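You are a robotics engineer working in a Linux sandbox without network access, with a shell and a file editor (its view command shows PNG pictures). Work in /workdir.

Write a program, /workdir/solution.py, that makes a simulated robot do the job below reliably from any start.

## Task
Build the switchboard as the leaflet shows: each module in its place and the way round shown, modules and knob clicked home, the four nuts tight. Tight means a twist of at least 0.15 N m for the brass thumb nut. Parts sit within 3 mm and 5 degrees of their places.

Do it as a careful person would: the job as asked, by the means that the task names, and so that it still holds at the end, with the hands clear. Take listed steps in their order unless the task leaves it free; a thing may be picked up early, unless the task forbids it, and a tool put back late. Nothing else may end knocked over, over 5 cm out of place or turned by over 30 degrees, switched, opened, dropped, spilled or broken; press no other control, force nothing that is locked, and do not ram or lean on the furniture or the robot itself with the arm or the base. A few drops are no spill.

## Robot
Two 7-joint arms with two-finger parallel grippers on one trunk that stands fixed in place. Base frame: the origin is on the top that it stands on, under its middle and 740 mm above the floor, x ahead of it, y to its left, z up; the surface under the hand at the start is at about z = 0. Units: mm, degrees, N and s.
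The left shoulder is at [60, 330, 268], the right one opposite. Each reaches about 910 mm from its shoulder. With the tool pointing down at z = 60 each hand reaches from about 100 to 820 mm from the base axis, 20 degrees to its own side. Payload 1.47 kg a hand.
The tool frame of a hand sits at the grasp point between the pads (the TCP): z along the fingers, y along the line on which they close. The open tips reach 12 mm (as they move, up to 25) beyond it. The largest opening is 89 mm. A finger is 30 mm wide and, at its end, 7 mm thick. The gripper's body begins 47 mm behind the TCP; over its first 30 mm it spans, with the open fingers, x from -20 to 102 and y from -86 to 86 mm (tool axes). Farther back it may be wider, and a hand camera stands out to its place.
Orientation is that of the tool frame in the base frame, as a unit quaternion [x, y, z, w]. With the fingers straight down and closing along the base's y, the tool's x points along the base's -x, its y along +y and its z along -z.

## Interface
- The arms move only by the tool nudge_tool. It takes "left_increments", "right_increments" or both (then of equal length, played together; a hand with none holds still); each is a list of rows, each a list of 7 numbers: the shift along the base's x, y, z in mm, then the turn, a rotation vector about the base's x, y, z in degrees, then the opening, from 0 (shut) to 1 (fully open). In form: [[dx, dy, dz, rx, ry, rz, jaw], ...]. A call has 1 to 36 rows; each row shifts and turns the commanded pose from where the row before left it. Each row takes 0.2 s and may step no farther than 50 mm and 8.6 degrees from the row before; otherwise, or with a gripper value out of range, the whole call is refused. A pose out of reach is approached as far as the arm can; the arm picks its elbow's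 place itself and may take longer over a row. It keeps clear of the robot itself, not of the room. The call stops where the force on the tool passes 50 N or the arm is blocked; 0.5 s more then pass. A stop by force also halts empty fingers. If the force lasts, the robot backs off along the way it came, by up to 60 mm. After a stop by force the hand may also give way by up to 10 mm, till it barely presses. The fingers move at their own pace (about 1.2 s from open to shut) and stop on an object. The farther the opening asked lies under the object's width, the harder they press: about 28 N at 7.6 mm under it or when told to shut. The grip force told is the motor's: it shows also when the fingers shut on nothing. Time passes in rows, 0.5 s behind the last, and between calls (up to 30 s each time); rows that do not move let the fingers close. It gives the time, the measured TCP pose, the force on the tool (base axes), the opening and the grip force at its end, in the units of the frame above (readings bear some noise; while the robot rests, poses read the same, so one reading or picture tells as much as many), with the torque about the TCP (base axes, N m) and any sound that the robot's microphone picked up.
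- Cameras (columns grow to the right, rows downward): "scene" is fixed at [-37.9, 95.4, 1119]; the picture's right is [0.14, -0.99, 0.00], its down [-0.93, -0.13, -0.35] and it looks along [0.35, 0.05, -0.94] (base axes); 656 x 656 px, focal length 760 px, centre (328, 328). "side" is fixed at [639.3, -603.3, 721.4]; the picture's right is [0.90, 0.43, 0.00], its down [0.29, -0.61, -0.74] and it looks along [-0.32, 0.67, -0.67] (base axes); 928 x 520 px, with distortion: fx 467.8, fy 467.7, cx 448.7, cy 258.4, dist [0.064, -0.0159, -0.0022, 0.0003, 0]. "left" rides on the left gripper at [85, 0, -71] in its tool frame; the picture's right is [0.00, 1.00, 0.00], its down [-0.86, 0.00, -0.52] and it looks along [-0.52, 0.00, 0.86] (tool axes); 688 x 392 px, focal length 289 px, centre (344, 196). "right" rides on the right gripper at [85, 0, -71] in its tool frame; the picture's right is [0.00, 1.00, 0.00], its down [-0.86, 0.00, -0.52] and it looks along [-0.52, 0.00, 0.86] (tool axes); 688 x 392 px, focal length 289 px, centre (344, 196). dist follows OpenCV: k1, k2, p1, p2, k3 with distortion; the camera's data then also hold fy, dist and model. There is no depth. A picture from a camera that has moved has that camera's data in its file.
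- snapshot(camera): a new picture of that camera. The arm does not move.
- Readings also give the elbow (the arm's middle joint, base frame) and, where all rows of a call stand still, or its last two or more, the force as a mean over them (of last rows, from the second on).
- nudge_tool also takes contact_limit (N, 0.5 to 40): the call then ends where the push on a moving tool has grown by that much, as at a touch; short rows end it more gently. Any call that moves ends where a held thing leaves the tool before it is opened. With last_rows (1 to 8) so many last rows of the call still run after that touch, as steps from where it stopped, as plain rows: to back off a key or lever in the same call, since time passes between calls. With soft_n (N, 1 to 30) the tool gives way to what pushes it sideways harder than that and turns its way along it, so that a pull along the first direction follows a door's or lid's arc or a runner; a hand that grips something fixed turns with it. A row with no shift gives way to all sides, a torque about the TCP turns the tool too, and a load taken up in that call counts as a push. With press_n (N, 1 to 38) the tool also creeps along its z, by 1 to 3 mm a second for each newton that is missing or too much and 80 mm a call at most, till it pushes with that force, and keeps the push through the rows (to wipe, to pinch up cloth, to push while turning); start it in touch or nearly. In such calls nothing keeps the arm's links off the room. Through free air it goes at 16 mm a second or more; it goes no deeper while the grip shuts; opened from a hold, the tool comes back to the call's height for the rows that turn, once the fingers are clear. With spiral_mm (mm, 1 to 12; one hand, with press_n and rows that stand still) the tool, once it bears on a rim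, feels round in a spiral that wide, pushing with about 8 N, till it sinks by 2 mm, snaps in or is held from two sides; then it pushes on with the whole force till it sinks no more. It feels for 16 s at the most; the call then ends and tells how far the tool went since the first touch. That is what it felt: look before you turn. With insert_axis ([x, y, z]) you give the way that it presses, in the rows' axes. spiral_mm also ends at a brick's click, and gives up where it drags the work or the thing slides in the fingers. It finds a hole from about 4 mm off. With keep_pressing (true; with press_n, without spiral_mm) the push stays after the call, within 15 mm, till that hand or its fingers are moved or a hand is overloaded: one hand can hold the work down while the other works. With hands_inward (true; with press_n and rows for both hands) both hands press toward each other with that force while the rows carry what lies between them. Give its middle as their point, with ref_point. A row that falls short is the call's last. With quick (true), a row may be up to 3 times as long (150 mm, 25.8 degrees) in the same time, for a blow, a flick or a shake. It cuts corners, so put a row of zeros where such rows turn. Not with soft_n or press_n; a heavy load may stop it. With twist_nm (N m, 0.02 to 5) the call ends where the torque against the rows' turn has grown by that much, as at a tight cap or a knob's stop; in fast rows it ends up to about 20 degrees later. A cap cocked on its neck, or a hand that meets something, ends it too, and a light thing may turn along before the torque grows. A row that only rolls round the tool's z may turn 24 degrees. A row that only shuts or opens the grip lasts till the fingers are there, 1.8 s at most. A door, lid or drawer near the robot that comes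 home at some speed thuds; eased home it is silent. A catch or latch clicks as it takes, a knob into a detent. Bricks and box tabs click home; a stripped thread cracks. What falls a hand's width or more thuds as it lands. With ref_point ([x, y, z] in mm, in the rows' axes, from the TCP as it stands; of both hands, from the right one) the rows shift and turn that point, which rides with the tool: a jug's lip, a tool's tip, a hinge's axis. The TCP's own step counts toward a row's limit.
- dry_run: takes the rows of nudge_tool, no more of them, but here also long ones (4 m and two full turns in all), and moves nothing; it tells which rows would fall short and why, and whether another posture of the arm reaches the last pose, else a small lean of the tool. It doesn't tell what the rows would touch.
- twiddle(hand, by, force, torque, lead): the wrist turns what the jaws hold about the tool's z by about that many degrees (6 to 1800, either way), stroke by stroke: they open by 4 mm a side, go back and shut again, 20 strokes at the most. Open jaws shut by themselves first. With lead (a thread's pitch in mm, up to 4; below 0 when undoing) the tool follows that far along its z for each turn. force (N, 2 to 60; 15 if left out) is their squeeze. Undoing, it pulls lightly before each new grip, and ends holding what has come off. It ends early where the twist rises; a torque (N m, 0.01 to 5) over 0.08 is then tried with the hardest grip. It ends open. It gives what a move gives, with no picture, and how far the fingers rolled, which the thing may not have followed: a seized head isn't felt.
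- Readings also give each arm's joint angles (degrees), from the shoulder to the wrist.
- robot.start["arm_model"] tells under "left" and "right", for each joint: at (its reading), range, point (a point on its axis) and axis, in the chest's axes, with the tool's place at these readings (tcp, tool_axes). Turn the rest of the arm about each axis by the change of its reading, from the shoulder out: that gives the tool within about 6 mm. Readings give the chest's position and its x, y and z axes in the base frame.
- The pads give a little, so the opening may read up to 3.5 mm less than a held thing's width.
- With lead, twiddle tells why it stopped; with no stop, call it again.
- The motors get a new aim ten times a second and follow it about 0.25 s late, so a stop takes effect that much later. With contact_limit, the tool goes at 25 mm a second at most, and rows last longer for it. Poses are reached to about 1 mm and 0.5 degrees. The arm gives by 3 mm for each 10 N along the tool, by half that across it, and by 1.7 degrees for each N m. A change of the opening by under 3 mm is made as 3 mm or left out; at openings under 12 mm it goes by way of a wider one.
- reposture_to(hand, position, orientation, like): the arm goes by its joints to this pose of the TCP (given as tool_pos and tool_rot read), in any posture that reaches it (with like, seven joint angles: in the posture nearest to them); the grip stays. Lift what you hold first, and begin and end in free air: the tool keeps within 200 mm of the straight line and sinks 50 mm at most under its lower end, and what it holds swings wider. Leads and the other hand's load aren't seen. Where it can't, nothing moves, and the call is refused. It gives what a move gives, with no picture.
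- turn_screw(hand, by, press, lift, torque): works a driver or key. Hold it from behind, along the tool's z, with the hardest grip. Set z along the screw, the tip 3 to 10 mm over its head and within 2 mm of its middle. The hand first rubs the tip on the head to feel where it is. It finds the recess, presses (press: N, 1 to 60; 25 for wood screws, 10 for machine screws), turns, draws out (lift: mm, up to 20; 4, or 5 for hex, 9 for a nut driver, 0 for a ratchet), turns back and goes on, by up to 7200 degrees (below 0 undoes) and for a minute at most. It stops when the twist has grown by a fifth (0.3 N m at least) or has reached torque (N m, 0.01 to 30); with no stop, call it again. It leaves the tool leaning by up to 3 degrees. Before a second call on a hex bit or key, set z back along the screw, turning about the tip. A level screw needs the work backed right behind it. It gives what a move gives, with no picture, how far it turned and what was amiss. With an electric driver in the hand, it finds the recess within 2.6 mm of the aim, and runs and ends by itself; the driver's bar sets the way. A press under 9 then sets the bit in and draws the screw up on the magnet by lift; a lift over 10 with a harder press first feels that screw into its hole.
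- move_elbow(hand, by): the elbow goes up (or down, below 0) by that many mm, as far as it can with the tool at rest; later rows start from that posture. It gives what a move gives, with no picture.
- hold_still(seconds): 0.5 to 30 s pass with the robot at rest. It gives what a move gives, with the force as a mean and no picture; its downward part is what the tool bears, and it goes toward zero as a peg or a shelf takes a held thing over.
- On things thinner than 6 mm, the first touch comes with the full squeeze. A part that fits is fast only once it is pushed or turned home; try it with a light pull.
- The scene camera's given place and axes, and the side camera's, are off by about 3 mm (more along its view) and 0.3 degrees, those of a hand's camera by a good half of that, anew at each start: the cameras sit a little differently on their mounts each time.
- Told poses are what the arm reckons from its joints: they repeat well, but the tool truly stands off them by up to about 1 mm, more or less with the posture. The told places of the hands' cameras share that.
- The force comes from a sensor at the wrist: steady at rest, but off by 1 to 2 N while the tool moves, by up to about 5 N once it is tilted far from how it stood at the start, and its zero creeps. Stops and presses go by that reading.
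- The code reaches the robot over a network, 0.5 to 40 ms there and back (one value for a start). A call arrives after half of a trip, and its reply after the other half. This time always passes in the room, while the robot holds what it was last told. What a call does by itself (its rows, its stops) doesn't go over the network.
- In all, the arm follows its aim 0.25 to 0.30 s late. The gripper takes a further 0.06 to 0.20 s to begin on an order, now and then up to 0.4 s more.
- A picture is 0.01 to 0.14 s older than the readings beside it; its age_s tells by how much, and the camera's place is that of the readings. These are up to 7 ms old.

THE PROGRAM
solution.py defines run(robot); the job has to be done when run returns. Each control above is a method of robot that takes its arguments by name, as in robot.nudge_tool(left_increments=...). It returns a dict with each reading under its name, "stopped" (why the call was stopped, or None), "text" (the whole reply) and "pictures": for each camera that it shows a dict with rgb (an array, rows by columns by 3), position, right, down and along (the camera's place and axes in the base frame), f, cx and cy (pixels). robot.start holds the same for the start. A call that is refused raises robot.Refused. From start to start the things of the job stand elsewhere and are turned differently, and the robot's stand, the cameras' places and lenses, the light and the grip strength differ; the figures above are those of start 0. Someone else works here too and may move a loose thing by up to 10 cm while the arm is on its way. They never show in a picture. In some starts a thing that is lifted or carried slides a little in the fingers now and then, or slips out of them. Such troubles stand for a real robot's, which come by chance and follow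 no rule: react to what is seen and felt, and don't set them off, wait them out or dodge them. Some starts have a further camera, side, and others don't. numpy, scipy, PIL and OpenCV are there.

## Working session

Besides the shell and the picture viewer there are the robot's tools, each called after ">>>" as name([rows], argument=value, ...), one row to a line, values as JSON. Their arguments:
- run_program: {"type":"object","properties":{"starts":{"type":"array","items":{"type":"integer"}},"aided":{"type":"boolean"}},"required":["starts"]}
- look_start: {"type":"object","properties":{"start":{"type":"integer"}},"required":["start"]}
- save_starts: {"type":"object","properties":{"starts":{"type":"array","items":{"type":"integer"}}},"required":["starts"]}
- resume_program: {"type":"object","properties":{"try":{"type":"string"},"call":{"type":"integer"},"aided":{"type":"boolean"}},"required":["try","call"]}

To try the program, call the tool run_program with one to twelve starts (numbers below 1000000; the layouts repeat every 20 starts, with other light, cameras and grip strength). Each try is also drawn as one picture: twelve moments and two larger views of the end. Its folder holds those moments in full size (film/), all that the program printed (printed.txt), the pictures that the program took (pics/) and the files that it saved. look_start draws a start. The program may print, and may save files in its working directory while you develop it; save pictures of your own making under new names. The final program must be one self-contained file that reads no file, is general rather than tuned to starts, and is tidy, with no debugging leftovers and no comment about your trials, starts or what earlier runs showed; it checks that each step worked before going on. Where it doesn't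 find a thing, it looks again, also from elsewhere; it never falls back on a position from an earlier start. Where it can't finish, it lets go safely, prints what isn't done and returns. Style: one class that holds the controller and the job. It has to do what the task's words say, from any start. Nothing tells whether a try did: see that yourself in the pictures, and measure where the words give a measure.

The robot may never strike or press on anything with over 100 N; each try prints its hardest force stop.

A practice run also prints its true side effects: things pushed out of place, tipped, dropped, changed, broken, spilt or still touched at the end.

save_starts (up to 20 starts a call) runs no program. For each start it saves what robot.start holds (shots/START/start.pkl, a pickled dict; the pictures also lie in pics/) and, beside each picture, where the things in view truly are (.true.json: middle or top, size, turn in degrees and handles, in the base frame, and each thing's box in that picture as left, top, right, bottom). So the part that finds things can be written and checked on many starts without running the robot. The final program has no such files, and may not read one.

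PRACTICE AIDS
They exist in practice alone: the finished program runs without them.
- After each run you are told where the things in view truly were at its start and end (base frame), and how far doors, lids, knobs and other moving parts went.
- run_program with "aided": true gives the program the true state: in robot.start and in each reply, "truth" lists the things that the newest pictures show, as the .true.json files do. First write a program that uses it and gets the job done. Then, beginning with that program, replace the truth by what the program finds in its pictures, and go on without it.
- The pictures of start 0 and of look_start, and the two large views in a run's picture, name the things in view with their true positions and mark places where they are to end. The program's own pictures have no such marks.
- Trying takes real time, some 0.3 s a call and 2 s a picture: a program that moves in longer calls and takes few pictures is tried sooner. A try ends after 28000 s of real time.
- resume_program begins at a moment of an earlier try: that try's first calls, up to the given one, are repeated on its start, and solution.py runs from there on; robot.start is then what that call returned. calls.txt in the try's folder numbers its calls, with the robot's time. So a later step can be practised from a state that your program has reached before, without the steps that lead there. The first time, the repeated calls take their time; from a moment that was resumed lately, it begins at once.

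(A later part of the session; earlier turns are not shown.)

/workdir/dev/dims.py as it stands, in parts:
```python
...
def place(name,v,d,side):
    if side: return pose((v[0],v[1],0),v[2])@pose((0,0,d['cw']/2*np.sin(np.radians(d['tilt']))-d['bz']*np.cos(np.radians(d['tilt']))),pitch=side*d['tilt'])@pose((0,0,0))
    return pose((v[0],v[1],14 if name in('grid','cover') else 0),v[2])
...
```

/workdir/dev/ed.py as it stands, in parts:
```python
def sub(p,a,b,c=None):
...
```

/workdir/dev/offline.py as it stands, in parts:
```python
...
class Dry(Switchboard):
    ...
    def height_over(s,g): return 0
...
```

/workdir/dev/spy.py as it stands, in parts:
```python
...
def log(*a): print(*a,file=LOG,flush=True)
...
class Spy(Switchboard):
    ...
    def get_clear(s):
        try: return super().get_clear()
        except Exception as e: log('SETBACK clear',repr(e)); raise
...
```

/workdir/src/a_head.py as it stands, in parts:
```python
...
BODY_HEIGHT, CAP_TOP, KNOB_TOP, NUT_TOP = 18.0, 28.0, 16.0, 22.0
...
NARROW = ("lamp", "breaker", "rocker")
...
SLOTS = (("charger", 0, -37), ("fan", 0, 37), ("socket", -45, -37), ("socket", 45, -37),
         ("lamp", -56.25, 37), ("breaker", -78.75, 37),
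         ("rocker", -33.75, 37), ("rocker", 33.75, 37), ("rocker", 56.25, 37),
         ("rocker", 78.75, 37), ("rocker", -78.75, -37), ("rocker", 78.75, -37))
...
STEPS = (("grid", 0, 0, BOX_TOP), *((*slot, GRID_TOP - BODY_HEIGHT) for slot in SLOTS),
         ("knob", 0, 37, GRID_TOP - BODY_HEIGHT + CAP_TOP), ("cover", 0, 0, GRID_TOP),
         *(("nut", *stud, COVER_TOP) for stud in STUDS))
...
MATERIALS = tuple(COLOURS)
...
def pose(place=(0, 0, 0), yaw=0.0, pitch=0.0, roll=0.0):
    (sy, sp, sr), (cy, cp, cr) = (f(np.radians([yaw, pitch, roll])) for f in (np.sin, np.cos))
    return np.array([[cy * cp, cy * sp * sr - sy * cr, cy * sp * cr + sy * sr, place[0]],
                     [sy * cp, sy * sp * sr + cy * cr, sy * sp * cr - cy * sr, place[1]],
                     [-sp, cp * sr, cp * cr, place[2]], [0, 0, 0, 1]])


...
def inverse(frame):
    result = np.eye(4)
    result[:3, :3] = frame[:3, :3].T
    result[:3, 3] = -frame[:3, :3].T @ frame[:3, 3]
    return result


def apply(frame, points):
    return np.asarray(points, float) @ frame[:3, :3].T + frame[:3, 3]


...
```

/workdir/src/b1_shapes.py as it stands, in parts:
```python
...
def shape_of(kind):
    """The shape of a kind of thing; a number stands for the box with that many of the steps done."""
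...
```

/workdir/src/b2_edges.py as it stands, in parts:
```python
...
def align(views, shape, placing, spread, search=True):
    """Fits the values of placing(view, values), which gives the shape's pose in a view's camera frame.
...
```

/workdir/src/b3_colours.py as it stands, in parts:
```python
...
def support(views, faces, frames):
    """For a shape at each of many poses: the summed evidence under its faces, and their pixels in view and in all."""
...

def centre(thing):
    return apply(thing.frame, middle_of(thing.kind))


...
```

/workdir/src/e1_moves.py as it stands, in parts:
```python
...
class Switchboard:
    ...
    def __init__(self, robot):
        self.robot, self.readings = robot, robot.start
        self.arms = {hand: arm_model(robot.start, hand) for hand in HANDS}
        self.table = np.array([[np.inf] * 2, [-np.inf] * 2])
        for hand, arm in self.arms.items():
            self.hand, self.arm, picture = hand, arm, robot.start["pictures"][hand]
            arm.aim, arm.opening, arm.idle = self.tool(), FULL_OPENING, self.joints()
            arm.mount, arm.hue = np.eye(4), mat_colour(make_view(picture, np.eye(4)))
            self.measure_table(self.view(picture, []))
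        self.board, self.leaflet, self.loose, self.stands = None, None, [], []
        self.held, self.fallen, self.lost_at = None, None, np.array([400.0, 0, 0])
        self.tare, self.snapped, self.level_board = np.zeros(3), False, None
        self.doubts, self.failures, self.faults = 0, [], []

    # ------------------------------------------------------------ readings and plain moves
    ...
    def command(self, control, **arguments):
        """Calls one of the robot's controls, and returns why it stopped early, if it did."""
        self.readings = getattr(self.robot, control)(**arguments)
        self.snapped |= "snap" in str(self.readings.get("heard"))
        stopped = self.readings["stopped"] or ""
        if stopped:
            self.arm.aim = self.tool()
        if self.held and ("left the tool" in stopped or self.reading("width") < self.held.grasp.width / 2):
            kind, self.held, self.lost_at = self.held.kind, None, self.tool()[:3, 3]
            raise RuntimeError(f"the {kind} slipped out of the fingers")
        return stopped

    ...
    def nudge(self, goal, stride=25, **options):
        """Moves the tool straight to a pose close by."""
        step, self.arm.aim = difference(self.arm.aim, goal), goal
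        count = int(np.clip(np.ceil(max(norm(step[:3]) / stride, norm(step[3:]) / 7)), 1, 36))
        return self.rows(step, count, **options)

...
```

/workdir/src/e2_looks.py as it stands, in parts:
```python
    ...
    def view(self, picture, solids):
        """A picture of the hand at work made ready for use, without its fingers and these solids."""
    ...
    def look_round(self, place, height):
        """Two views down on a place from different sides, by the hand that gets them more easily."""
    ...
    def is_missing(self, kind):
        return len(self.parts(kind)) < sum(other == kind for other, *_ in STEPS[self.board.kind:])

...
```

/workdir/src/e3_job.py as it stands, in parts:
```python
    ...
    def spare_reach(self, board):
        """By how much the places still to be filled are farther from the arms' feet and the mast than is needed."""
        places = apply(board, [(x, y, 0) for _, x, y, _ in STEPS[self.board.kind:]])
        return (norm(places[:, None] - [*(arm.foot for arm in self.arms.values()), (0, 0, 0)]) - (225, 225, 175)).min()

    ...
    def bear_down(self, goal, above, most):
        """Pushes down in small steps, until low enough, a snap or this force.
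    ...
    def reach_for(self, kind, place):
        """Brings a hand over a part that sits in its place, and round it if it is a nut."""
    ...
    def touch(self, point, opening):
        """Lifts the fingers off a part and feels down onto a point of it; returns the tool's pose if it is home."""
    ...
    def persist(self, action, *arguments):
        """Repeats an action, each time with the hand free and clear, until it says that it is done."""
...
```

```bash
cd /workdir; sed -n 231,460p src/e3_job.py; cat dev/spy.py dev/spy.sh dev/build.sh dev/sum.sh dev/lg.sh
```

```text
            if self.nudge(frame @ inverse(grip), stride=6, contact_limit=14):
                break
        move.part.frame = shifted(upright(self.tool() @ grip), UP * course[-1][2, 3])
        self.let_go(move.grasp.opening)
        self.rise(HOVER)
        self.confirms(move.part)

    def lift_out(self, part):
        """Pinches a part that no proper grasp can take, and puts it where there is more room."""
        pinch, shift = self.way_out(part)
        self.use(pinch.hand)
        self.failures.append((self.hand, pinch.tool))
        self.set_fingers(pinch.opening)
        self.travel(shifted(pinch.tool, UP * HOVER))
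        place = centre(part)
        if self.confirms(part) and norm(centre(part) - place) < 4 and not self.nudge(pinch.tool, stride=5, contact_limit=6):
            self.set_fingers(0)
            self.rise(HOVER)
            self.nudge(shifted(self.arm.aim, shift))
            self.nudge(shifted(pinch.tool, shift), stride=4, contact_limit=3)
            self.let_go(pinch.opening)
            self.rise(HOVER)
            place += shift
        self.forget(part)
        self.lost_at = place

    def carry_over(self, place, on_board):
        """Brings the held thing above a place on the table or the board; returns the tool's pose down there."""
        def goal():
            return (self.board.frame @ place if on_board else place) @ inverse(self.held.grip)

        height = HOVER + 10 * (self.held.kind in PLATES) - place[2, 3] if on_board else HOVER
        for _ in range(4):
            self.travel(shifted(goal(), UP * height))
            if not on_board:
                self.look()
            elif not self.confirms(self.board):
                raise RuntimeError("the board wasn't seen where it stood")
            if norm(difference(self.arm.aim, shifted(goal(), UP * height))) < 8:
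                self.nudge(shifted(goal(), UP * height))
                self.tare = np.array(self.reading("contact_force"))
                return goal()
        raise RuntimeError(f"the {self.held.kind} didn't come to rest over its place")

    def set_down(self, frame):
        held, tool = self.held, self.carry_over(frame, False)
        if clearance(apply(frame, shape_of(held.kind).corners), [bounding_block(t.kind, t.frame) for t in self.loose]) < 2:
            raise RuntimeError(f"the place for the {held.kind} is taken")
        self.release_at(tool, frame)

    def release_at(self, tool, frame):
        held = self.held
        self.nudge(shifted(off_the_table(tool, held.grasp.width), UP * 30), contact_limit=8)
        self.nudge(off_the_table(shifted(tool, UP * -2), held.grasp.width), stride=4, contact_limit=3)
        self.let_go(held.grasp.opening)
        self.loose.append(Record(kind=held.kind, frame=frame, quality=0.5, seen_from=HOVER))
        self.rise(HOVER)

    def get_clear(self):
        """Lifts the hand over everything; what it still holds goes back where it came from, or else straight down."""
        if self.tool()[2, 3] < 105:
            self.nudge(shifted(self.tool(), UP * (135 - self.tool()[2, 3])))
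        if self.held:
            with suppress(RuntimeError, self.robot.Refused):
                self.travel(shifted(self.held.origin @ inverse(self.held.grip), UP * HOVER))
        if self.held:
            frame = self.tool() @ self.held.grip
            drop = UP * (self.held.origin[2, 3] - frame[2, 3])
            self.release_at(shifted(self.tool(), drop), shifted(frame, drop))

    # ------------------------------------------------------------ fitting the parts

    def height_over(self, goal):
        return self.tool()[2, 3] - goal[2, 3]

    def bear_down(self, goal, above, most):
        """Pushes down in small steps, until low enough, a snap or this force.

        The hand gives way sideways, and draws in toward its arm's foot as the arm bends outward under the load.
        """
        inward = unit((self.arm.foot - goal[:3, 3])[:2])
        for _ in range(45):
            push = self.force()
            if self.snapped or push[2] > most or self.height_over(goal) < above:
                break
            down = 2 if 8 < push[2] < 30 else 1.2
            aside = (0.11 * push[:2]).clip(-1.2, 1.2) + 0.2 * down * inward * (push[2] > 5)
            self.nudge(shifted(self.arm.aim, [*aside, -down]))

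    def insert(self, place):
        """Lowers the held part into its place on the board, feeling for the way in if need be, and lets it go."""
        kind, goal = self.held.kind, self.carry_over(place, True)
        above, engaged, most, opening = INSERTION[kind]
        touched = self.nudge(shifted(goal, UP * above), stride=4, contact_limit=6 if kind in PLATES else 3.5)
        self.follow_board()
        if touched:
            self.bear_down(goal, above + 0.7, most)
        if self.height_over(goal) > engaged:
            self.nudge(self.tool())
            self.rows(np.zeros(6), 5, press_n=max(most, 9), spiral_mm=3, insert_axis=[0, 0, -1])
            self.arm.aim = self.tool()
            self.follow_board()
        if self.height_over(goal) > engaged:
            raise RuntimeError(f"the {kind} didn't go into its place")
        self.lost_at = goal[:3, 3]
        self.let_go(opening)

    def reach_for(self, kind, place):
        """Brings a hand over a part that sits in its place, and round it if it is a nut."""
        frame = self.board.frame @ place
        steps = [Record(stage="fit", hand=hand, grasp=grasp, frame=frame)
                 for hand, grasp in product(HANDS, grasps_of(kind)) if grasp.fits]
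        step = min(steps, key=lambda step: self.grasp_effort(step, kind, self.obstacles(step.hand, [self.board])))
        self.use(step.hand)
        self.set_fingers(step.grasp.opening)
        self.travel(shifted(frame @ step.grasp.tool, UP * 50))
        if kind == "nut":
            self.nudge(shifted(frame @ step.grasp.tool, UP * 4), stride=4, contact_limit=4)

    def touch(self, point, opening):
        """Lifts the fingers off a part and feels down onto a point of it; returns the tool's pose if it is home."""
        self.rise(24)
        self.set_fingers(opening)
        home = tool_pose(point + UP * tip_reach(opening), tool_numbers(self.arm.aim)[3])
        self.nudge(shifted(home, UP * 19))
        self.tare = np.array(self.reading("contact_force"))
        if not self.nudge(shifted(home, UP * -5), stride=4, contact_limit=3) or self.height_over(home) > 16:
            raise RuntimeError("the part isn't felt in its place")
        return home

    def click_home(self, kind, seat):
        """Presses a module or the knob home with the fingertips, astride what stands out of its face."""
        top = {"knob": KNOB_TOP, "rocker": 30.5}.get(kind, CAP_TOP)
        beside = [x - seat[0, 3] for other, x, y, _ in STEPS[:self.board.kind] if other in NARROW and y == seat[1, 3]]
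        aside = -4 * sum(np.sign(gap) for gap in beside if abs(gap) < 25)
        for along in (0, 3, -3):
            home = self.touch(apply(self.board.frame @ seat, (aside, along, top)), {"fan": 20, "lamp": 22, "breaker": 33}.get(kind, 0))
            unloaded = self.arm.aim
            self.bear_down(home, -3, 41)
            height = self.height_over(home)
            self.nudge(unloaded)
            if self.snapped and height < 2:
                return True
        return False

    def lay_flat(self, kind, seat):
        """Feels whether a plate has slid all the way down its studs, and helps it if it hasn't."""
        for _ in range(3):
            home = self.touch(apply(self.board.frame, (0, 0, GRID_TOP if kind == "grid" else COVER_TOP)), 0)
            if self.height_over(home) < 1.8:
                return True
            self.rows(np.zeros(6), 5, press_n=12, spiral_mm=2)
            self.arm.aim = self.tool()
        return False

    def screw_down(self, kind, seat):
        """Turns the nut between the fingers until it is tight, and feels whether it is down on the cover."""
        start = self.arm.aim
        stroke = max(30, self.free_roll(self.hand, start, self.obstacles(self.hand, [self.board])))
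        for _ in range(3300 // stroke):
            tight = "rose to the torque" in self.command("twiddle", hand=self.hand, by=stroke, lead=0.8, torque=0.2)
            self.arm.aim, self.arm.opening = self.tool(), 31
            if tight:
                self.set_fingers(36)
                return self.height_over(self.touch(apply(self.board.frame @ seat, UP * NUT_TOP), 0)) < 2
            back = wrap(tool_numbers(start)[3] - tool_numbers(self.arm.aim)[3])
            self.rows([0, 0, 0, *(self.arm.aim[:3, 2] * -back)], int(abs(back) / 22) + 1)
            self.arm.aim = self.tool()
        return False

    # ------------------------------------------------------------ the job

    def do_step(self, kind, seat):
        """Makes one move toward fitting a part of this kind, and says whether it is fitted."""
        if self.board.seen_from == np.inf:
            return self.find_board()
        if (place := self.dropped_in(kind, seat)) is not None:
            self.reach_for(kind, place)
        elif course := self.board_course():
            return self.slide_board(course)
        elif not (move := self.next_move(kind, seat)):
            return self.lift_out(self.parts(kind)[0])
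        elif move.stage == "put" and kind in PLATES:
            return self.slide(move, [move.frame])
        else:
            place = pose(seat[:3, 3], round(heading((inverse(self.board.frame) @ move.frame)[:, 0]) / 30) * 30)
            self.pick(move)
            if move.stage == "put":
                return self.set_down(move.frame)
            self.insert(place)
        if not (self.lay_flat if kind in PLATES else self.screw_down if kind == "nut" else self.click_home)(kind, seat):
            self.doubts += 1
            if self.doubts < 3:
                raise RuntimeError(f"the {kind} didn't go home")
            self.faults.append(f"a {kind} isn't home")
        if kind == "grid":
            self.board.frame = self.board.frame @ shifted(place, -place[:3, 3])
        self.board.kind, self.snapped, self.doubts = self.board.kind + 1, False, 0
        return True

    def persist(self, action, *arguments):
        """Repeats an action, each time with the hand free and clear, until it says that it is done."""
        self.failures = []
        for _ in range(24):
            try:
                self.get_clear()
                if action(*arguments):
                    return True
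            except (RuntimeError, self.robot.Refused) as setback:
                print(f"Trying again: {setback}.")
        return False

    def build(self):
        if not self.persist(self.survey, cycle((300, 350, 270))):
            self.faults.append("the box and the plates weren't found, so nothing is fitted")
        for kind, *place in STEPS if not self.faults else ():
            if not self.persist(self.do_step, kind, pose(place)):
                self.faults.append(f"the {kind} and the parts after it aren't fitted")
                break
        for finish in (self.get_clear, self.park):
            with suppress(RuntimeError, self.robot.Refused):
                finish()
        print("Not done: " + "; ".join(self.faults) + "." if self.faults else "The switchboard is built.")


def run(robot):
    Switchboard(robot).build()


# ======== development only
import pickle, time, traceback, os, json
RESUME = None
STOP_AFTER = None
NAMES={'wooden':0,'module':'grid','cover':'cover','rocker':'rocker','five-pin':'socket','trip':'breaker','fan':'fan','pilot':'lamp','charging':'charger','regulator':'knob'}
LOOKS={}
LOG=open('log.txt','w')
def F(a,n=1): return ' '.join(f'{v:.{n}f}' for v in np.ravel(a))
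def log(*a): print(*a,file=LOG,flush=True)
class Wrap:
    def __init__(s,r): s.r=r; s.n=0; s.start=r.start; s.Refused=r.Refused; s.truth=r.start.get('truth'); s.clock=0
    def __getattr__(s,name):
        def call(**k):
            try: out=getattr(s.r,name)(**k)
            except s.r.Refused as e:
                s.n+=1; log(f'  #{s.n} {name} REFUSED {e}'); raise
            s.n+=1; s.clock=out.get('clock',s.clock)
            if out.get('truth'): s.truth=out['truth']
            if name=='snapshot': log(f'  #{s.n} snapshot'); return out
            h=k.get('hand') or ('left' if 'left_increments' in k else 'right')
            T=pose(out[h+'_tool_pos']); T[:3,:3]=Rotation.from_quat(out[h+'_tool_rot']).as_matrix()
            opts={a:b for a,b in k.items() if a not in('hand','position','like','orientation') and 'incr' not in a}
            log(f"  #{s.n} {s.clock:.0f}s {name[:5]} {h[0]} {F(tool_numbers(T))} F {F(out[h+'_contact_force'])} T {F(out[h+'_ft_torque'],2)} w {out[h+'_width']} g {out[h+'_gripper_force']}",
                opts or '', out['stopped'] or '', out.get('heard') or '', out.get('fingers rolled') or '')
            return out
        return call
class Spy(Switchboard):
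    def err(s,kind,frame):
        tr=s.robot.truth
        if not tr: return ''
        tr=tr['things'] if isinstance(tr,dict) else tr
        k=0 if isinstance(kind,int) else kind
        P=shape_of(k).corners; c=apply(frame,(P.min(0)+P.max(0))/2)
        ts=[t for t in tr if NAMES.get(t['name'].split()[0])==k]
        if not ts: return 'no truth'
        t=min(ts,key=lambda t:norm(np.array(t['centre'])-c))
        return f"err {F(c-t['centre'])} yaw {wrap(heading(frame[:,0])-t['yaw']):.1f} tilt {t['tilt']}"
    def tell(s,t): log(f"    {t.kind} at {F(tool_numbers(t.frame@DOWNWARD))} q {t.quality:.2f} m {getattr(t,'match',0):.2f} from {t.seen_from:.0f} {s.err(t.kind,t.frame)}")
    def survey(s,h):
        if RESUME:
            st=pickle.load(open(RESUME,'rb')); vars(s).update(dict(level_board=None,doubts=0),**st); s.arm=s.arms[s.hand]; s.arm.aim=s.tool(); return True
        super().survey(h)
        for t in [s.leaflet,s.board]+s.loose: s.tell(t)
        for h,a in s.arms.items(): log('mount',h,F(difference(np.eye(4),a.mount),2))
        log('table',F(s.table)); return True
    def state(s): return {k:v for k,v in vars(s).items() if k not in('robot','readings','arm')}
    def look(s,measure=True):
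        before={id(t):t.frame for t in s.loose+[s.board]}; old=list(s.loose)
        LOOKS[s.robot.n+1]=pickle.dumps({**s.state(),'readings':{k:v for k,v in s.readings.items() if k.startswith(HANDS)}})
        try: r=super().look(measure)
        finally:
            for t in [s.board]+s.loose:
                if before.get(id(t)) is not t.frame: s.tell(t)
            for t in old:
                if all(t is not o for o in s.loose): log('    gone',t.kind,F(t.frame[:3,3]))
            if not measure: log('    close: m',round(s.board.match,2),'seen' if s.board.seen_from<np.inf else 'UNSEEN')
            elif s.held: log('    grip',F(difference(inverse(s.held.grasp.tool),s.held.grip)),'part z',F(s.held.grip[:3,3]),s.err(s.held.kind,s.tool()@s.held.grip))
        return r
    def do_step(s,kind,seat):
        if STOP_AFTER is not None and s.board.kind>=STOP_AFTER: raise KeyboardInterrupt
        pickle.dump(s.state(),open(f'state_{s.robot.n}.pkl','wb'))
        log(f'STEP {s.board.kind} {kind} after call {s.robot.n} cpu {time.process_time():.0f}')
        try: return super().do_step(kind,seat)
        except Exception as e: log('SETBACK',repr(e)); raise
    def dropped_in(s,k,seat):
        r=super().dropped_in(k,seat)
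        if r is not None: log('  DROPPED IN')
        return r
    def inspect(s,k,place):
        log('  inspect',k,F(place,0)); f=s.fallen; super().inspect(k,place)
        if s.fallen is not f: log('  FALLEN'); s.tell(s.fallen)
    def slide_board(s,c):
        log('  slide',F(difference(s.board.frame,c[-1]))); return super().slide_board(c)
    def get_clear(s):
        try: return super().get_clear()
        except Exception as e: log('SETBACK clear',repr(e)); raise
    def pick(s,m):
        log(f"  move {m.hand} cost {m.whole_cost:.2f} {m.stage} from {F(tool_numbers(m.part.frame@m.grasp.tool),0)} to {F(tool_numbers(m.frame@m.grasp.tool),0)}"); super().pick(m)
def run(robot):
    if RESUME:
        s=Spy.__new__(Spy); s.robot=Wrap(robot); s.readings=robot.start; s.survey(None); s.held=None
    else: s=Spy(Wrap(robot))
    try: s.build()
    except KeyboardInterrupt: pass
    except Exception: print(traceback.format_exc()[-700:]); log(traceback.format_exc())
    pickle.dump(LOOKS,open('looks.pkl','wb'))
    log('END',s.faults,'cpu',time.process_time())
#!/bin/bash
# spy.sh [STOP_AFTER] [resume state file]
cd /workdir; dev/build.sh spy.py
[ -n "$1" ] && sed -i "s/^STOP_AFTER = None/STOP_AFTER = $1/" solution.py
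[ -n "$2" ] && sed -i "s#^RESUME = None#RESUME = '$2'#" solution.py
true
#!/bin/bash
# build.sh lab file -> experiment;  build.sh [devfile] -> whole program
cd /workdir
if [ "$1" = lab ]; then cat src/a_head.py src/c_body.py dev/lab.py dev/$2 > solution.py
else cat src/*.py > solution.py; [ -n "$1" ] && cat dev/$1 >> solution.py; fi
python3 -c "import ast;ast.parse(open('solution.py').read())" && wc -l solution.py
#!/bin/bash
# sum.sh RUN : setbacks of all its starts
cd /workdir/runs; for r in $1_start*; do echo "== $r $(tail -1 $r/log.txt | cut -c1-100)"; awk '/^STEP/{s=$2" "$3" @"$6} /SETBACK|DROPPED|FALLEN|passed its limit|blocked|thud|crack/{t=$0; sub(/.*RuntimeError/,"",t); sub(/ F .* g [0-9.]+/,"",t); print "  ["s"] L"NR, substr(t,1,130)} /  inspect/{n++} END{print "  inspects",n+0}' $r/log.txt | head -${2:-14}; done
#!/bin/bash
# lg.sh run pattern-from N : show N lines of the log from the first match
grep -n -m1 -- "$2" /workdir/runs/$1/log.txt | cut -d: -f1 | { read n; tail -n +$n /workdir/runs/$1/log.txt | head -${3:-40} | sed -E "s/stopped in row [0-9]* \([a-z]* hand\): //; s/the force on the tool changed by as much.*/TOUCH/; s/; the commanded pose is now the measured one//; s/ nudge//; s/ T [-0-9. ]+ w / w /; s/\{'contact_limit': ([0-9.]+)\}/cl\1/; s/ +$//; s/-0\.0/0/g; s/\.0\b//g" | cut -c1-${4:-150}; }
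```

```bash
cd /workdir/dev; cat t28.py; cat rp.py; cat offline.py; cat drops.py; cat ed.py
```

```text
"""is a module seen in its slot?"""
from rp import *
from multiprocessing import Pool
cv2.setNumThreads(1)
MODE=int(os.environ['MODE'])
def one(a):
    run,call,fr=a; s,pic=scene(run,call); v=s.snapshot(); out=[]
    if s.held: v.open[covered(v,s.held.kind,s.tool()@s.held.grip,6)]=0
    for i,(k,*p) in enumerate(STEPS[:13]):
        if not i: continue
        f=shape_of(k).faces; f=f[(f[:,5]>.9)&(f[:,2]>=CAP_TOP)&(f[:,7]!=0)]
        e,sh,wh=support([v],f,(fr@pose(p))[None])[:,0]
        if sh>.8*wh and wh>20 and not(k=='fan' and s.board.kind>13):
            S=shape_of(k); top=Record(edges=S.edges[S.edges[:,2]>=CAP_TOP],solids=S.solids)
            _,q=align([v],top,lambda view,x:inverse(view.camera)@fr@pose(p)@pose((*x,0)),(.7,.7),False)
            j=judged([v],k,fr@pose(p),.7,.5)
            out.append((k,i<s.board.kind,round([q,q+e/sh/2,j.quality+j.match/2][MODE],2),run[2:],call,i))
    return out
if __name__=='__main__':
    C=[]
    for d in sys.argv[1:]:
        run=os.path.basename(d); last=None
        for l in open(d+'/log.txt'):
            if l.endswith(' snapshot\n'): last=int(l.split()[0][1:])
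            m=re.match(r'    (\d+) at (.*) q .* from (\d+)',l)
            if m and 0<int(m[1])<15 and not(run=='025_start19' and last>686):
                x=list(map(float,m[2].split())); C.append((run,last,pose(x[:3],x[3])))
    R=[r for o in Pool(2).map(one,C) for r in o]
    for k in sorted({r[0] for r in R}):
        for fit in (True,False):
            x=sorted((r for r in R if r[0]==k and r[1]==fit),reverse=not fit); 
            if x: print(k,fit,len(x),[float(x[int(len(x)*q)][2]) for q in (0,.01,.05,.5)],x[0][3:])
"""replay of a look: s,pic=scene(run,call)"""
from sol import *
import json,re,__main__
from PIL import Image
def load(f):
    d=json.load(open(f[:-4]+'.json')); d['rgb']=np.array(Image.open(f).convert('RGB')); return d
class R:
    class Refused(Exception): pass
def scene(run,call):
    d=f'/workdir/runs/{run}'; L=open(d+'/log.txt').read().split('\n')
    snaps=[int(l.split()[0][1:]) for l in L if l.endswith(' snapshot')]
    f=sorted(glob.glob(d+'/pics/*.png'),key=lambda f:int(os.path.basename(f).split('_')[0]))[4:][snaps.index(call)]
    pic=load(f); hand=f.split('_')[-1][:-4]
    s=Switchboard.__new__(Switchboard); s.robot=R(); s.robot.snapshot=lambda camera:{'pictures':{camera:pic}}
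    if os.path.exists(d+'/looks.pkl'):
        vars(s).update(pickle.loads(pickle.load(open(d+'/looks.pkl','rb'))[call])); s.arm=s.arms[s.hand]; return s,pic
    n=max(k for k in (int(g.split('_')[-1][:-4]) for g in glob.glob(d+'/state_*.pkl')) if k<call)
    vars(s).update(pickle.load(open(f'{d}/state_{n}.pkl','rb'))); s.hand=hand; s.arm=s.arms[hand]
    i=L.index(f'  #{call} snapshot'); prev=[l for l in L[:i] if ' F ' in l][-1]; w=float(prev.split(' w ')[1].split()[0])
    cam=pose(pic['position']); cam[:3,:3]=Rotation.from_matrix(np.c_[pic['right'],pic['down'],pic['along']]).as_matrix()
    c=pose(CAMERA_PLACE); a=np.radians(CAMERA_LEAN); c[:3,:3]=np.array([[0,1,0],[-np.cos(a),0,-np.sin(a)],[-np.sin(a),0,np.cos(a)]]).T
    v=[float(x) for x in prev.split(' F ')[0].split()[-6:]]; T=tool_pose(v[:3],*v[3:])
    s.readings={hand+'_tool_pos':T[:3,3],hand+'_tool_rot':Rotation.from_matrix(T[:3,:3]).as_quat(),hand+'_width':w}; s.arm.aim=T
    g=[l for l in L[i:i+12] if l.startswith('    grip')]
    if float(prev.split(' g ')[1].split()[0])>10 and w>5 and g:
        j=max(k for k in range(i) if L[k].startswith('  move')); mv=L[j]
        tool0=[float(x) for x in mv.split('from')[1].split('to')[0].split()]; T0=tool_pose(tool0[:3],*tool0[3:])
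        part=min(s.loose,key=lambda t:norm(centre(t)[:2]-apply(T0,(0,0,20))[:2]))
        gr=min(grasps_of(part.kind),key=lambda q:norm(difference(part.frame@q.tool,T0)))
        s.loose=[t for t in s.loose if t is not part]; s.held=Record(kind=part.kind,grasp=gr,grip=inverse(gr.tool),origin=part.frame)
    return s,pic
def show(t): return f"{t.kind} {tool_numbers(t.frame@DOWNWARD).round(1)} q {t.quality:.2f} m {t.match:.2f} shown {t.shown:.2f} from {t.seen_from:.0f}"
if __name__=='__main__':
    ims=[]
    for a in sys.argv[1:]:
        run,call=a.split(':'); s,pic=scene(run,int(call)); v=s.snapshot(); items=[]
        if s.held:
            try: s.check_grip(v)
            except RuntimeError as e: print(e)
            items.append((shape_of(s.held.kind),s.tool()@s.held.grip))
        s.close_off(v); b=s.board; now=appraised([v],b.kind,b.frame,b.quality); print(a,s.held and s.held.kind,show(now)); now=identified([v],b); print('   ->',show(now))
        ims.append(draw(v,items+[(shape_of(b.kind),now.frame)],scale=1.25))
    sheet(ims,2)
from sol import *
import json
from multiprocessing import Pool
cv2.setNumThreads(1)
def truth_of(n):
    seen={}
    for f in glob.glob(f'/workdir/shots/{n}/pics/*.true.json'):
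        for t in json.load(open(f))['things']: seen[t['name'],tuple(t['centre'])]=t
    return [true_frame(t) for t in seen.values()]
class Fake:
    class Refused(Exception): pass
    def __init__(s,n): s.start=pickle.load(open(f'/workdir/shots/{n}/start.pkl','rb'))
class Dry(Switchboard):
    swings=0
    def put(s,T,q=None):
        q=posture(s.arm,T) if q is None else q
        s.readings=dict(s.readings); h=s.hand
        s.readings[h+'_tool_pos']=T[:3,3]; s.readings[h+'_tool_rot']=Rotation.from_matrix(T[:3,:3]).as_quat(); s.readings[h+'_joint angles']=q; s.readings['stopped']=None
    def command(s,control,**k):
        if control=='reposture_to': s.swings+=1; q=np.array(k['like']); s.put(forward(s.arm,q)[0],q)
        else: s.put(s.arm.aim)
        s.readings[s.hand+'_width']=s.arm.opening or s.want
        return ''
    def look(s,measure=True):
        for t in s.loose+[s.board]: t.seen_from=100
    def take_hold(s,m):
        s.want=m.grasp.width; s.m=m
        s.out.append(f"{str(m.part.kind)[:3]}{m.hand[0].upper()}{'' if m.stage=='fit' else '~'}{m.whole_cost:.1f}" if m.part is not s.board else f'BOX{m.hand[0]}{m.cost:.1f}'); return super().take_hold(m)
    def slide_board(s,c):
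        d=difference(s.board.frame,c[-1]); s.out.append(f'[{norm(d[:3]):.0f}/{d[5]:.0f}]'); return super().slide_board(c)
    def do_step(s,*a):
        try: return super().do_step(*a)
        except RuntimeError: s.out.append('!'); raise
    def follow_board(s): pass
    def lift_out(s,p): s.out.append(f'LIFT {p.kind} {p.frame[:2,3].round()} {p.frame[2,2]:.1f}'); pinch,shift=s.way_out(p); p.frame=shifted(p.frame,shift)
    def click_home(s,kind,seat): s.arm.opening=0; s.rise(30); return True
    lay_flat=screw_down=click_home
    def height_over(s,g): return 0
    def survey(s,h):
        n=s.n; rng=np.random.default_rng(n+s.seed)
        for hand,T in s.lookouts(300): s.use(hand); s.travel(T)
        th=[Record(kind=0 if k=='box' else k,frame=T,quality=1,seen_from=300) for k,T in truth_of(n)]
        s.board=[t for t in th if t.kind==0][0]; s.loose=[t for t in th if t.kind!=0]; s.stands=[t.frame for t in s.loose if t.kind in PLATES]
        s.leaflet=Record(frame=pose((567,s.table[:,1].mean()+rng.uniform(-15,15),0)))
        while sum(t.kind=='nut' for t in s.loose)<4:
            p=np.array([rng.uniform(330,520),s.table[:,1].mean()+rng.uniform(-400,400),10])
            if clearance(p[None],s.obstacles('left'),60)>40: s.loose.append(Record(kind='nut',frame=pose(p*[1,1,0]),quality=1,seen_from=300))
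        return True
def one(n):
    import io,contextlib
    d=Dry(Fake(n)); d.n=n; d.seed=0; d.out=[]; t=time.time(); b=io.StringIO()
    with contextlib.redirect_stdout(b):
        try: d.build()
        except Exception as e:
            import traceback; print(traceback.format_exc()[-200:])
    return f"{n} t{time.time()-t:.0f} sw{d.swings} {' '.join(d.out)} {sorted(set(b.getvalue().splitlines())) if '!' in d.out else b.getvalue().strip()}"
if __name__=='__main__':
    for r in Pool(2).imap(one,list(map(int,sys.argv[1:])) or range(20)): print(r,flush=True)
"""random drops: can the planner deal with them?"""
from offline import *
def trial(a):
    n,seed=a; rng=np.random.default_rng(seed*20+n); d=Dry(Fake(n)); d.n=n; d.seed=0; d.out=[]; d.survey(None)
    kind=rng.choice(['nut','nut','knob','rocker','rocker','socket','fan','lamp','breaker']); num=[k for k,*_ in STEPS].index(kind)
    if (c:=d.board_course()): d.board.frame=c[-1]
    for k,*_ in STEPS[:num]: p=d.parts(k)[0]; d.forget(p)
    d.loose=[t for t in d.loose if distance(footprint(d.board.frame),centre(t)[None])[0]>25]; d.board.kind=num
    if d.parts(kind): d.forget(d.parts(kind)[0])
    ri=rng.integers(len(rests_of(kind))); rest=rests_of(kind)[ri]; obs=d.obstacles('left')
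    while 1:
        p=d.board.frame[:3,3]+[*rng.uniform(-230,230,2),0]; T=pose(p,rng.uniform(0,360))@rest
        gap=clearance(apply(T,shape_of(kind).faces[:,:3]),obs,60)
        if 0<gap<50 and p[0]>150 and distance(footprint(d.board.frame),p[None])[0]>0: break
    part=Record(kind=kind,frame=T,quality=1,seen_from=100); d.loose.append(part); t=time.time()
    m=d.plan(part,pose(STEPS[num][1:]))
    note=''
    for _ in range(2):
        if m: break
        try: pinch,shift=d.way_out(part)
        except RuntimeError: note+=' STUCK'; break
        note+=f' drag {shift[:2]}'; part.frame=shifted(part.frame,shift); m=d.plan(part,pose(STEPS[num][1:]))
    return f"{n},{seed} {kind} rest {ri} at {p[:2].round()} gap {gap:.0f} board {distance(footprint(d.board.frame),p[None])[0]:.0f} t {time.time()-t:.0f} "+(f"cost {m.whole_cost:.1f}" if m else 'NONE')+note
if __name__=='__main__':
    R=list(Pool(2).imap(trial,list(product(range(20),range(int(sys.argv[1]))))))
    print(len(R),'trials'); print('\n'.join(r for r in R if 'NONE' in r)); print('dragged',sum('drag' in r for r in R),'slow',sum(int(r.split(' t ')[1].split()[0])>8 for r in R))
def sub(p,a,b,c=None):
    p='/workdir/src/'+p+'.py' if '/' not in p else p
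    s=open(p).read()
    if c is None:
        assert s.count(a)==1,(p,a,s.count(a)); s=s.replace(a,b)
    else:
        i=s.index(a); j=s.index(b,i) if b else len(s); s=s[:i]+c+s[j:]
    open(p,'w').write(s)
```

```bash
cd /workdir/dev; cp -r ../src /tmp/src_before_recheck; python - <<'EOF'
from ed import sub
sub('b3_colours','''def centre(thing):
''','''def shows_module(views, kind, frame):
    """Whether the views show the face of a module at this pose, or hardly show that place."""
    shape = shape_of(kind)
    outline = Record(edges=shape.edges[shape.edges[:, 2] >= CAP_TOP], solids=shape.solids)
    face = shape.faces[(shape.faces[:, 2] >= CAP_TOP) & (shape.faces[:, 5] > 0.9) & (shape.faces[:, 7] != MATERIALS.index("black"))]
    _, quality = align(views, outline, lambda view, v: inverse(view.camera) @ frame @ pose((*v, 0)), (0.7, 0.7), search=False)
    evidence, shown, whole = support(views, face, frame[None])[:, 0]
    return shown < 0.5 * whole or quality + evidence / shown / 2 > 0.52


def centre(thing):
''')
sub('e1_moves','''        self.doubts, self.failures, self.faults = 0, [], []
''','''        self.to_do, self.jolted, self.doubts, self.failures, self.faults = list(STEPS), False, 0, [], []
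''')
sub('e1_moves','''        self.snapped |= "snap" in str(self.readings.get("heard"))
''','''        self.snapped |= "snap" in str(self.readings.get("heard"))
        self.jolted |= "thud" in str(self.readings.get("heard"))
''')
sub('e2_looks','for other, *_ in STEPS[self.board.kind:])','for other, *_ in self.to_do)')
sub('e3_job','for _, x, y, _ in STEPS[self.board.kind:]])','for _, x, y, _ in self.to_do])')
sub('e3_job','    def click_home(self, kind, seat):','    def lay_flat','''    def press_on(self, kind, seat, along=0):
        """Presses a module or the knob with the fingertips, astride what stands out of its face; says if it is low enough."""
        top = {"knob": KNOB_TOP, "rocker": 30.5}.get(kind, CAP_TOP)
        beside = [x - seat[0, 3] for other, x, y, _ in set(STEPS) - set(self.to_do) if other in NARROW and y == seat[1, 3]]
        aside = -4 * sum(np.sign(gap) for gap in beside if abs(gap) < 25)
        home = self.touch(apply(self.board.frame @ seat, (aside, along, top)), {"fan": 20, "lamp": 22, "breaker": 33}.get(kind, 0))
        unloaded = self.arm.aim
        self.bear_down(home, -3, 41)
        height = self.height_over(home)
        self.nudge(unloaded)
        return height < 2

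    def click_home(self, kind, seat):
        return any(self.press_on(kind, seat, along) and self.snapped for along in (0, 3, -3))

''')
sub('e3_job','''        self.board.kind, self.snapped, self.doubts = self.board.kind + 1, False, 0
        return True
''','''        self.board.kind, self.snapped, self.doubts = max(self.board.kind, STEPS.index(self.to_do.pop(0)) + 1), False, 0
        return True

    def check_modules(self):
        """Puts modules that a jolt has thrown out back on the list; if there are any, presses the others home again."""
        views = list(self.look_round(self.board.frame[:3, 3], 260))
        fitted = [step for step in STEPS[1:] if step not in self.to_do]
        gone = [(kind, *place) for kind, *place in fitted if not shows_module(views, kind, self.board.frame @ pose(place))]
        self.to_do, self.jolted = sorted(self.to_do + gone, key=STEPS.index), False
        for kind, *place in (step for step in fitted if gone and step not in gone):
            self.reach_for(kind, pose(place))
            self.press_on(kind, pose(place))
            self.snapped = False
            self.get_clear()
        return True
''')
sub('e3_job','''        for kind, *place in STEPS if not self.faults else ():
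''','        for finish in','''        while self.board and self.to_do:
            kind, *place = self.to_do[0]
            if not self.persist(self.do_step, kind, pose(place)):
                self.faults.append(f"the {kind} and the parts after it aren't fitted")
                break
            if self.jolted and 1 < self.board.kind <= len(SLOTS) + 1:
                self.persist(self.check_modules)
''')
sub('./spy.py','vars(s).update(dict(level_board=None,doubts=0),**st);',"vars(s).update({**dict(level_board=None,doubts=0,jolted=True,to_do=list(STEPS[st['board'].kind:])),**st});")
sub('./spy.py','    def slide_board(s,c):','''    def check_modules(s):
        log('  CHECK MODULES'); r=super().check_modules(); log('  to do',[STEPS.index(t) for t in s.to_do]); return r
    def slide_board(s,c):''')
sub('./drops.py','d.board.kind=num','d.board.kind=num; d.to_do=list(STEPS[num:])')
EOF
sed -i 's/SETBACK|DROPPED|FALLEN/SETBACK|DROPPED|FALLEN|to do/' sum.sh
cat sol.py | head -30; cd /workdir; dev/build.sh; cd dev; (time OMP_NUM_THREADS=1 python offline.py) 2>&1 | sed -E 's/ [a-z]{3}[LR]1\.[0-4]//g; s/ [a-z]{3}[LR]~2\.[0-7]/ ~/g'
```

```text
import glob,pickle,time,sys,os
exec(''.join(open(f).read() for f in sorted(glob.glob('/workdir/src/*.py'))))
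np.set_printoptions(suppress=True,linewidth=200,precision=2)
NAMES={'wooden':'box','module':'grid','cover':'cover','rocker':'rocker','five-pin':'socket','trip':'breaker','fan':'fan','pilot':'lamp','charging':'charger','regulator':'knob'}
def true_frame(t):
    k=NAMES[t['name'].split()[0]]; x,y,z=t['centre']
    if t['tilt']>45:
        zc=17.5 if k=='breaker' else 16
        return k,pose((x,y,8.72+zc*.122),t['yaw'],-83)@pose((0,0,-zc))
    return k,pose((x,y,14 if k in('grid','cover') else 0),t['yaw'])
def blind(view,tool,w):
    for b in finger_blocks(w): view.usable[silhouette(view,apply(tool,corners(b)),4)]=0
def draw(view,items,gamma=.7,scale=1):
    im=(255*(view.rgb.clip(0,255)/255)**gamma).astype(np.uint8)[:,:,::-1].copy(); im[view.usable==0,2]=im[view.usable==0,2]//2+60
    im=cv2.resize(im,None,fx=scale,fy=scale,interpolation=cv2.INTER_CUBIC)
    for S,T in items:
        for q in seen_edges(view,S,inverse(view.camera)@T)[1]: cv2.circle(im,tuple(np.round(((q+.5)*scale-.5)*8).astype(int)),5,(255,255,0),-1,cv2.LINE_AA,3)
    return im
def sheet(ims,cols,out='/workdir/pics/a.png'):
    H=max(i.shape[0] for i in ims);W=max(i.shape[1] for i in ims)
    ims=[cv2.copyMakeBorder(i,0,H-i.shape[0],0,W-i.shape[1],0) for i in ims]
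    while len(ims)%cols: ims.append(ims[0]*0)
    cv2.imwrite(out,np.vstack([np.hstack(ims[i:i+cols]) for i in range(0,len(ims),cols)]))
1850 solution.py
0 t18 sw80 [43/-27] ~ [43/-27] ~ [43/-27] BOXl0.0 griL1.6 ~ breL~2.9 breL1.6 rocR1.6 ~ ~ rocL~2.8 rocL1.6 ~ rocL~3.3 ~ nutL1.7 The switchboard is built.
1 t33 sw85 [94/45] rocL~3.3 [94/45] rocL~4.5 [94/45] BOXl0.0 griL1.7 lamL~5.8 lamL~3.0 ~ breL1.5 rocL~2.8 ~ ~ ~ rocL~4.1 ~ The switchboard is built.
2 t15 sw85 [58/-18] ~ [58/-18] ~ [58/-18] BOXl0.1 griL1.7 socL1.7 socL1.7 lamL~3.3 ~ ~ ~ ~ ~ ~ ~ rocL1.6 rocL~3.7 ~ The switchboard is built.
3 t13 sw82 [56/27] ~ [56/27] BOXr0.0 ~ ~ ~ ~ ~ ~ ~ rocL~3.9 ~ covR~3.2 nutR1.8 The switchboard is built.
4 t9 sw79 [33/18] BOXr0.0 ~ ~ breL~3.4 ~ ~ ~ ~ ~ ~ ~ covR1.8 The switchboard is built.
5 t13 sw79 [58/-27] rocL~3.3 [58/-27] knoL~2.9 [58/-27] BOXl0.0 griL1.5 fanL1.6 ~ lamL1.5 breL~4.7 ~ rocL1.5 ~ ~ rocL~2.8 rocL1.6 ~ rocL~3.3 ~ knoL1.5 nutL1.7 The switchboard is built.
6 t11 sw83 [97/-9] ~ [97/-9] ~ [97/-9] BOXl0.0 griL1.6 lamL~3.6 ~ breL~2.8 breL1.6 ~ ~ ~ ~ rocR~3.7 ~ nutL1.9 The switchboard is built.
7 t11 sw84 [75/-9] ~ [75/-9] BOXr0.0 griL~3.8 griL2.1 socL1.8 socL1.6 ~ ~ ~ ~ ~ ~ rocR~3.4 rocR~3.7 ~ nutL1.8 The switchboard is built.
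8 t19 sw88 [86/36] rocL~4.9 [86/36] ~ [86/36] BOXl0.0 griL1.9 ~ lamL~3.7 ~ ~ ~ rocL~2.8 rocL1.5 ~ ~ rocL~4.2 rocL~2.9 rocL1.6 The switchboard is built.
9 t9 sw74 [8/27] BOXr0.0 ~ ~ ~ ~ ~ ~ ~ rocL~3.5 ~ nutL1.6 The switchboard is built.
10 t13 sw87 [80/-36] ~ [80/-36] ~ [80/-36] BOXr0.0 griL1.8 ~ socL1.9 ~ ~ ~ ~ ~ rocR~3.6 ~ rocL~3.9 rocL~2.8 rocL1.5 nutL1.5 The switchboard is built.
11 t11 sw77 [24/-18] ~ [24/-18] BOXl0.0 griL1.7 chaL1.5 socL1.6 ~ ~ ~ ~ ~ rocL~3.2 ~ rocL~4.0 rocL~2.9 rocL1.6 LIFT rocker [613. -40.] 0.1 ~ nutL1.8 The switchboard is built.
12 t13 sw81 [72/45] rocL~3.3 [72/45] ~ [72/45] BOXl0.0 griL1.7 ~ breL~2.8 breL1.6 rocL1.7 ~ rocR1.5 ~ rocL~3.0 rocL1.5 ~ rocL~3.3 ~ knoL1.6 The switchboard is built.
13 t8 sw80 [51/-18] ~ [51/-18] BOXr0.0 griL2.1 socL~2.9 socL1.6 ~ ~ ~ ~ ~ ~ rocL1.6 rocL~3.9 ~ rocL1.5 nutL1.6 nutL1.8 The switchboard is built.
14 t12 sw85 [56/-27] ~ [56/-27] BOXl0.0 griL1.5 lamL~2.8 lamL1.6 breL~4.0 ~ breL1.5 ~ rocL~2.8 ~ rocL~2.8 rocL1.6 ~ rocL~3.3 ~ nutL1.7 The switchboard is built.
15 t13 sw80 [107/-36] ~ [107/-36] ~ [107/-36] BOXr0.0 griL1.5 ~ ~ breL1.6 ~ ~ ~ rocR~4.0 ~ The switchboard is built.
16 t15 sw80 [25/-27] ~ [25/-27] BOXl0.0 griL2.0 socL1.7 socL1.6 ~ breL~4.3 ~ ~ ~ ~ rocL~4.0 rocL~2.9 rocL1.6 rocL~4.1 rocL~2.8 rocL1.5 nutL1.6 nutL1.7 The switchboard is built.
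17 t20 sw80 [43/-27] ~ [43/-27] BOXr0.0 griL1.9 breL~3.0 breL1.6 ~ ~ ~ rocL~3.0 rocL1.7 ~ rocL~3.7 ~ The switchboard is built.
18 t14 sw84 [72/-27] ~ [72/-27] ~ [72/-27] ~ [72/-27] BOXr0.1 griL2.0 socL1.7 socL1.7 ~ ~ ~ ~ ~ ~ rocL~3.3 rocL1.6 rocL~3.9 rocL~2.8 rocL1.6 nutL1.8 The switchboard is built.
19 t14 sw79 [68/-27] rocR~4.6 [68/-27] BOXr0.0 fanL1.6 ~ ~ ~ ~ ~ rocR1.6 rocR~3.2 rocR1.6 rocR~2.8 rocR~3.2 ~ covR~4.0 covR2.1 The switchboard is built.

real	2m30.058s
user	4m45.624s
sys	0m0.710s
```

```bash
cd /workdir; ls runs/025_start19/state_68*.pkl; dev/spy.sh "" /workdir/runs/025_start19/state_689.pkl
```

```text
runs/025_start19/state_689.pkl
1941 solution.py
```

>>> resume_program(try="025_start19", call=689, aided=true)

```text
start 19: the program ran to its end; ended at 2804 s after 832 calls; force stops 3, the hardest at 52 N; side effects: none; picture: runs/026_start19/film.png
truly, at the start (base frame, mm): wooden back box middle [196.0, -130.0, 33.0], turned -180.0 degrees; module grid middle [254.0, 246.0, 17.0], turned -83.0 degrees; cover plate middle [212.0, -389.0, 17.0], turned -88.0 degrees; rocker switch module middle [374.0, -161.0, 11.0], turned -45.0 degrees; five-pin socket module middle [499.0, 95.0, 14.0], turned 22.0 degrees; trip breaker module middle [394.0, 274.0, 11.0], turned 166.0 degrees; rocker switch module middle [454.0, 255.0, 11.0], turned 175.0 degrees; five-pin socket module middle [450.0, 403.0, 14.0], turned 146.0 degrees; rocker switch module middle [576.0, 172.0, 11.0], turned -36.0 degrees; rocker switch module middle [441.0, -387.0, 11.0], turned 13.0 degrees; fan regulator module middle [345.0, -283.0, 19.0], turned 179.0 degrees; pilot lamp module middle [353.0, -573.0, 11.0], turned 56.0 degrees; rocker switch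 module middle [627.0, -413.0, 11.0], turned -75.0 degrees; charging socket module middle [360.0, -441.0, 14.0], turned 69.0 degrees; rocker switch module middle [582.0, -512.0, 11.0], turned 41.0 degrees; regulator knob middle [448.0, -34.0, 8.0], turned -100.0 degrees
truly, at the end (base frame, mm): wooden back box middle [277.0, -102.0, 33.0], turned 153.0 degrees; module grid middle [278.0, -103.0, 43.0], turned -27.0 degrees; cover plate middle [277.0, -102.0, 48.0], turned 153.0 degrees; rocker switch module middle [264.0, -54.0, 44.0], turned -27.0 degrees; five-pin socket module middle [221.0, -115.0, 42.0], turned -27.0 degrees; trip breaker module middle [224.0, -34.0, 46.0], turned -27.0 degrees; rocker switch module middle [345.0, -95.0, 44.0], turned -27.0 degrees; five-pin socket module middle [301.0, -156.0, 42.0], turned -27.0 degrees; rocker switch module middle [324.0, -85.0, 44.0], turned -27.0 degrees; rocker switch module middle [191.0, -100.0, 44.0], turned -27.0 degrees; fan regulator module middle [294.0, -70.0, 47.0], turned -27.0 degrees; pilot lamp module middle [244.0, -44.0, 51.0], turned 153.0 degrees; rocker switch module middle [331.0, -171.0, 44.0], turned -27.0 degrees; charging socket module middle [261.0, -136.0, 42.0], turned -27.0 degrees; rocker switch module middle [365.0, -105.0, 44.0], turned -27.0 degrees; regulator knob middle [294.0, -70.0, 64.0], turned 45.0 degrees
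Trying again: the nut slipped out of the fingers.
Trying again: the nut wasn't seen where it lay.
Trying again: the nut lies otherwise than it seemed.
Trying again: the fingers didn't close on the nut.
Trying again: the nut wasn't seen where it lay.
Trying again: the fingers didn't close on the nut.
Trying again: the nut wasn't seen where it lay.
Trying again: the nut wasn't seen where it lay.
Trying again: the fingers didn't close on the nut.
Trying again: the nut wasn't seen where it lay.
Trying again: the nut lies otherwise than it seemed.
Trying again: the nut wasn't seen where it lay.
Trying again: the fingers didn't close on the nut.
Trying again: the nut lies otherwise than it seemed.
Trying again: the nut lies otherwise than it seemed.
Trying again: the nut lies otherwise than it seemed.
Trying again: the nut lies otherwise than it seemed.
Trying again: the nut lies otherwise than it seemed.
Not done: the nut and the parts after it aren't fitted.
```

```bash
cd /workdir; dev/sum.sh 026 50; grep -n "^STEP" runs/026_start19/log.txt | cut -c1-60 | tr '\n' ';'
```

```text
== 026_start19 END ["the nut and the parts after it aren't fitted"] cpu 189.520290851
  [12 rocker @21] L71   #55 1119s nudge r 330.3 -171.1 83.0 -26.7 -0.5 0.7  stopped in row 1 (right hand): the force on the tool passed its limit at 50 
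  [12 rocker @21] L308   to do [9, 10, 13, 14, 15, 16, 17, 18]
  [15 nut @512] L625 ('the nut slipped out of the fingers')
  [18 nut @692] L843 ("the nut wasn't seen where it lay")
  [18 nut @721] L893   #732 2577s nudge l 273.9 71.0 104.8 135.0 29.0 -0.9 {'contact_limit': 3} stopped in row 2 (left hand): the arm was blocked (fore
  [18 nut @721] L896   #735 2580s nudge l 274.4 71.5 105.0 134.7 28.8 -1.4  stopped in row 2 (left hand): the arm was blocked (forearm on something out
  [18 nut @735] L908 ('the nut lies otherwise than it seemed')
  [18 nut @741] L920 ("the fingers didn't close on the nut")
  [18 nut @750] L926 ("the nut wasn't seen where it lay")
  [18 nut @752] L941 ("the fingers didn't close on the nut")
  [18 nut @762] L947 ("the nut wasn't seen where it lay")
  [18 nut @764] L957 ("the nut wasn't seen where it lay")
  [18 nut @769] L971 ("the fingers didn't close on the nut")
  [18 nut @778] L978 ("the nut wasn't seen where it lay")
  [18 nut @781] L989 ('the nut lies otherwise than it seemed')
  [18 nut @786] L995 ("the nut wasn't seen where it lay")
  [18 nut @789] L1010 ("the fingers didn't close on the nut")
  [18 nut @799] L1017 ('the nut lies otherwise than it seemed')
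  [18 nut @816] L1042 ('the nut lies otherwise than it seemed')
  [18 nut @818] L1051 ('the nut lies otherwise than it seemed')
  [18 nut @823] L1058 ('the nut lies otherwise than it seemed')
  [18 nut @826] L1067 ('the nut lies otherwise than it seemed')
  inspects 21
1:STEP 12 rocker after call 0 cpu 1;31:STEP 12 rocker after call 21 cpu 6;309:STEP 13 rocker after call 290 cpu 13;397:STEP 13 rocker after call 341 cpu 50;453:STEP 13 rocker after call 384 cpu 57;476:STEP 13 rocker after call 402 cpu 59;525:STEP 13 knob after call 441 cpu 63;570:STEP 14 cover after call 477 cpu 68;584:STEP 14 cover after call 488 cpu 70;615:STEP 15 nut after call 512 cpu 73;626:STEP 15 nut after call 519 cpu 74;700:STEP 16 nut after call 577 cpu 82;761:STEP 17 nut after call 630 cpu 87;828:STEP 18 nut after call 688 cpu 98;833:STEP 18 nut after call 692 cpu 103;844:STEP 18 nut after call 698 cpu 107;852:STEP 18 nut after call 703 cpu 112;861:STEP 18 nut after call 709 cpu 119;870:STEP 18 nut after call 715 cpu 125;879:STEP 18 nut after call 721 cpu 131;897:STEP 18 nut after call 735 cpu 137;909:STEP 18 nut after call 741 cpu 146;922:STEP 18 nut after call 750 cpu 148;927:STEP 18 nut after call 752 cpu 149;943:STEP 18 nut after call 762 cpu 151;948:STEP 18 nut after call 764 cpu 153;958:STEP 18 nut after call 769 cpu 155;973:STEP 18 nut after call 778 cpu 157;979:STEP 18 nut after call 781 cpu 158;990:STEP 18 nut after call 786 cpu 161;996:STEP 18 nut after call 789 cpu 168;1012:STEP 18 nut after call 799 cpu 171;1018:STEP 18 nut after call 801 cpu 173;1037:STEP 18 nut after call 816 cpu 180;1043:STEP 18 nut after call 818 cpu 183;1052:STEP 18 nut after call 823 cpu 185;1059:STEP 18 nut after call 826 cpu 188;
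```

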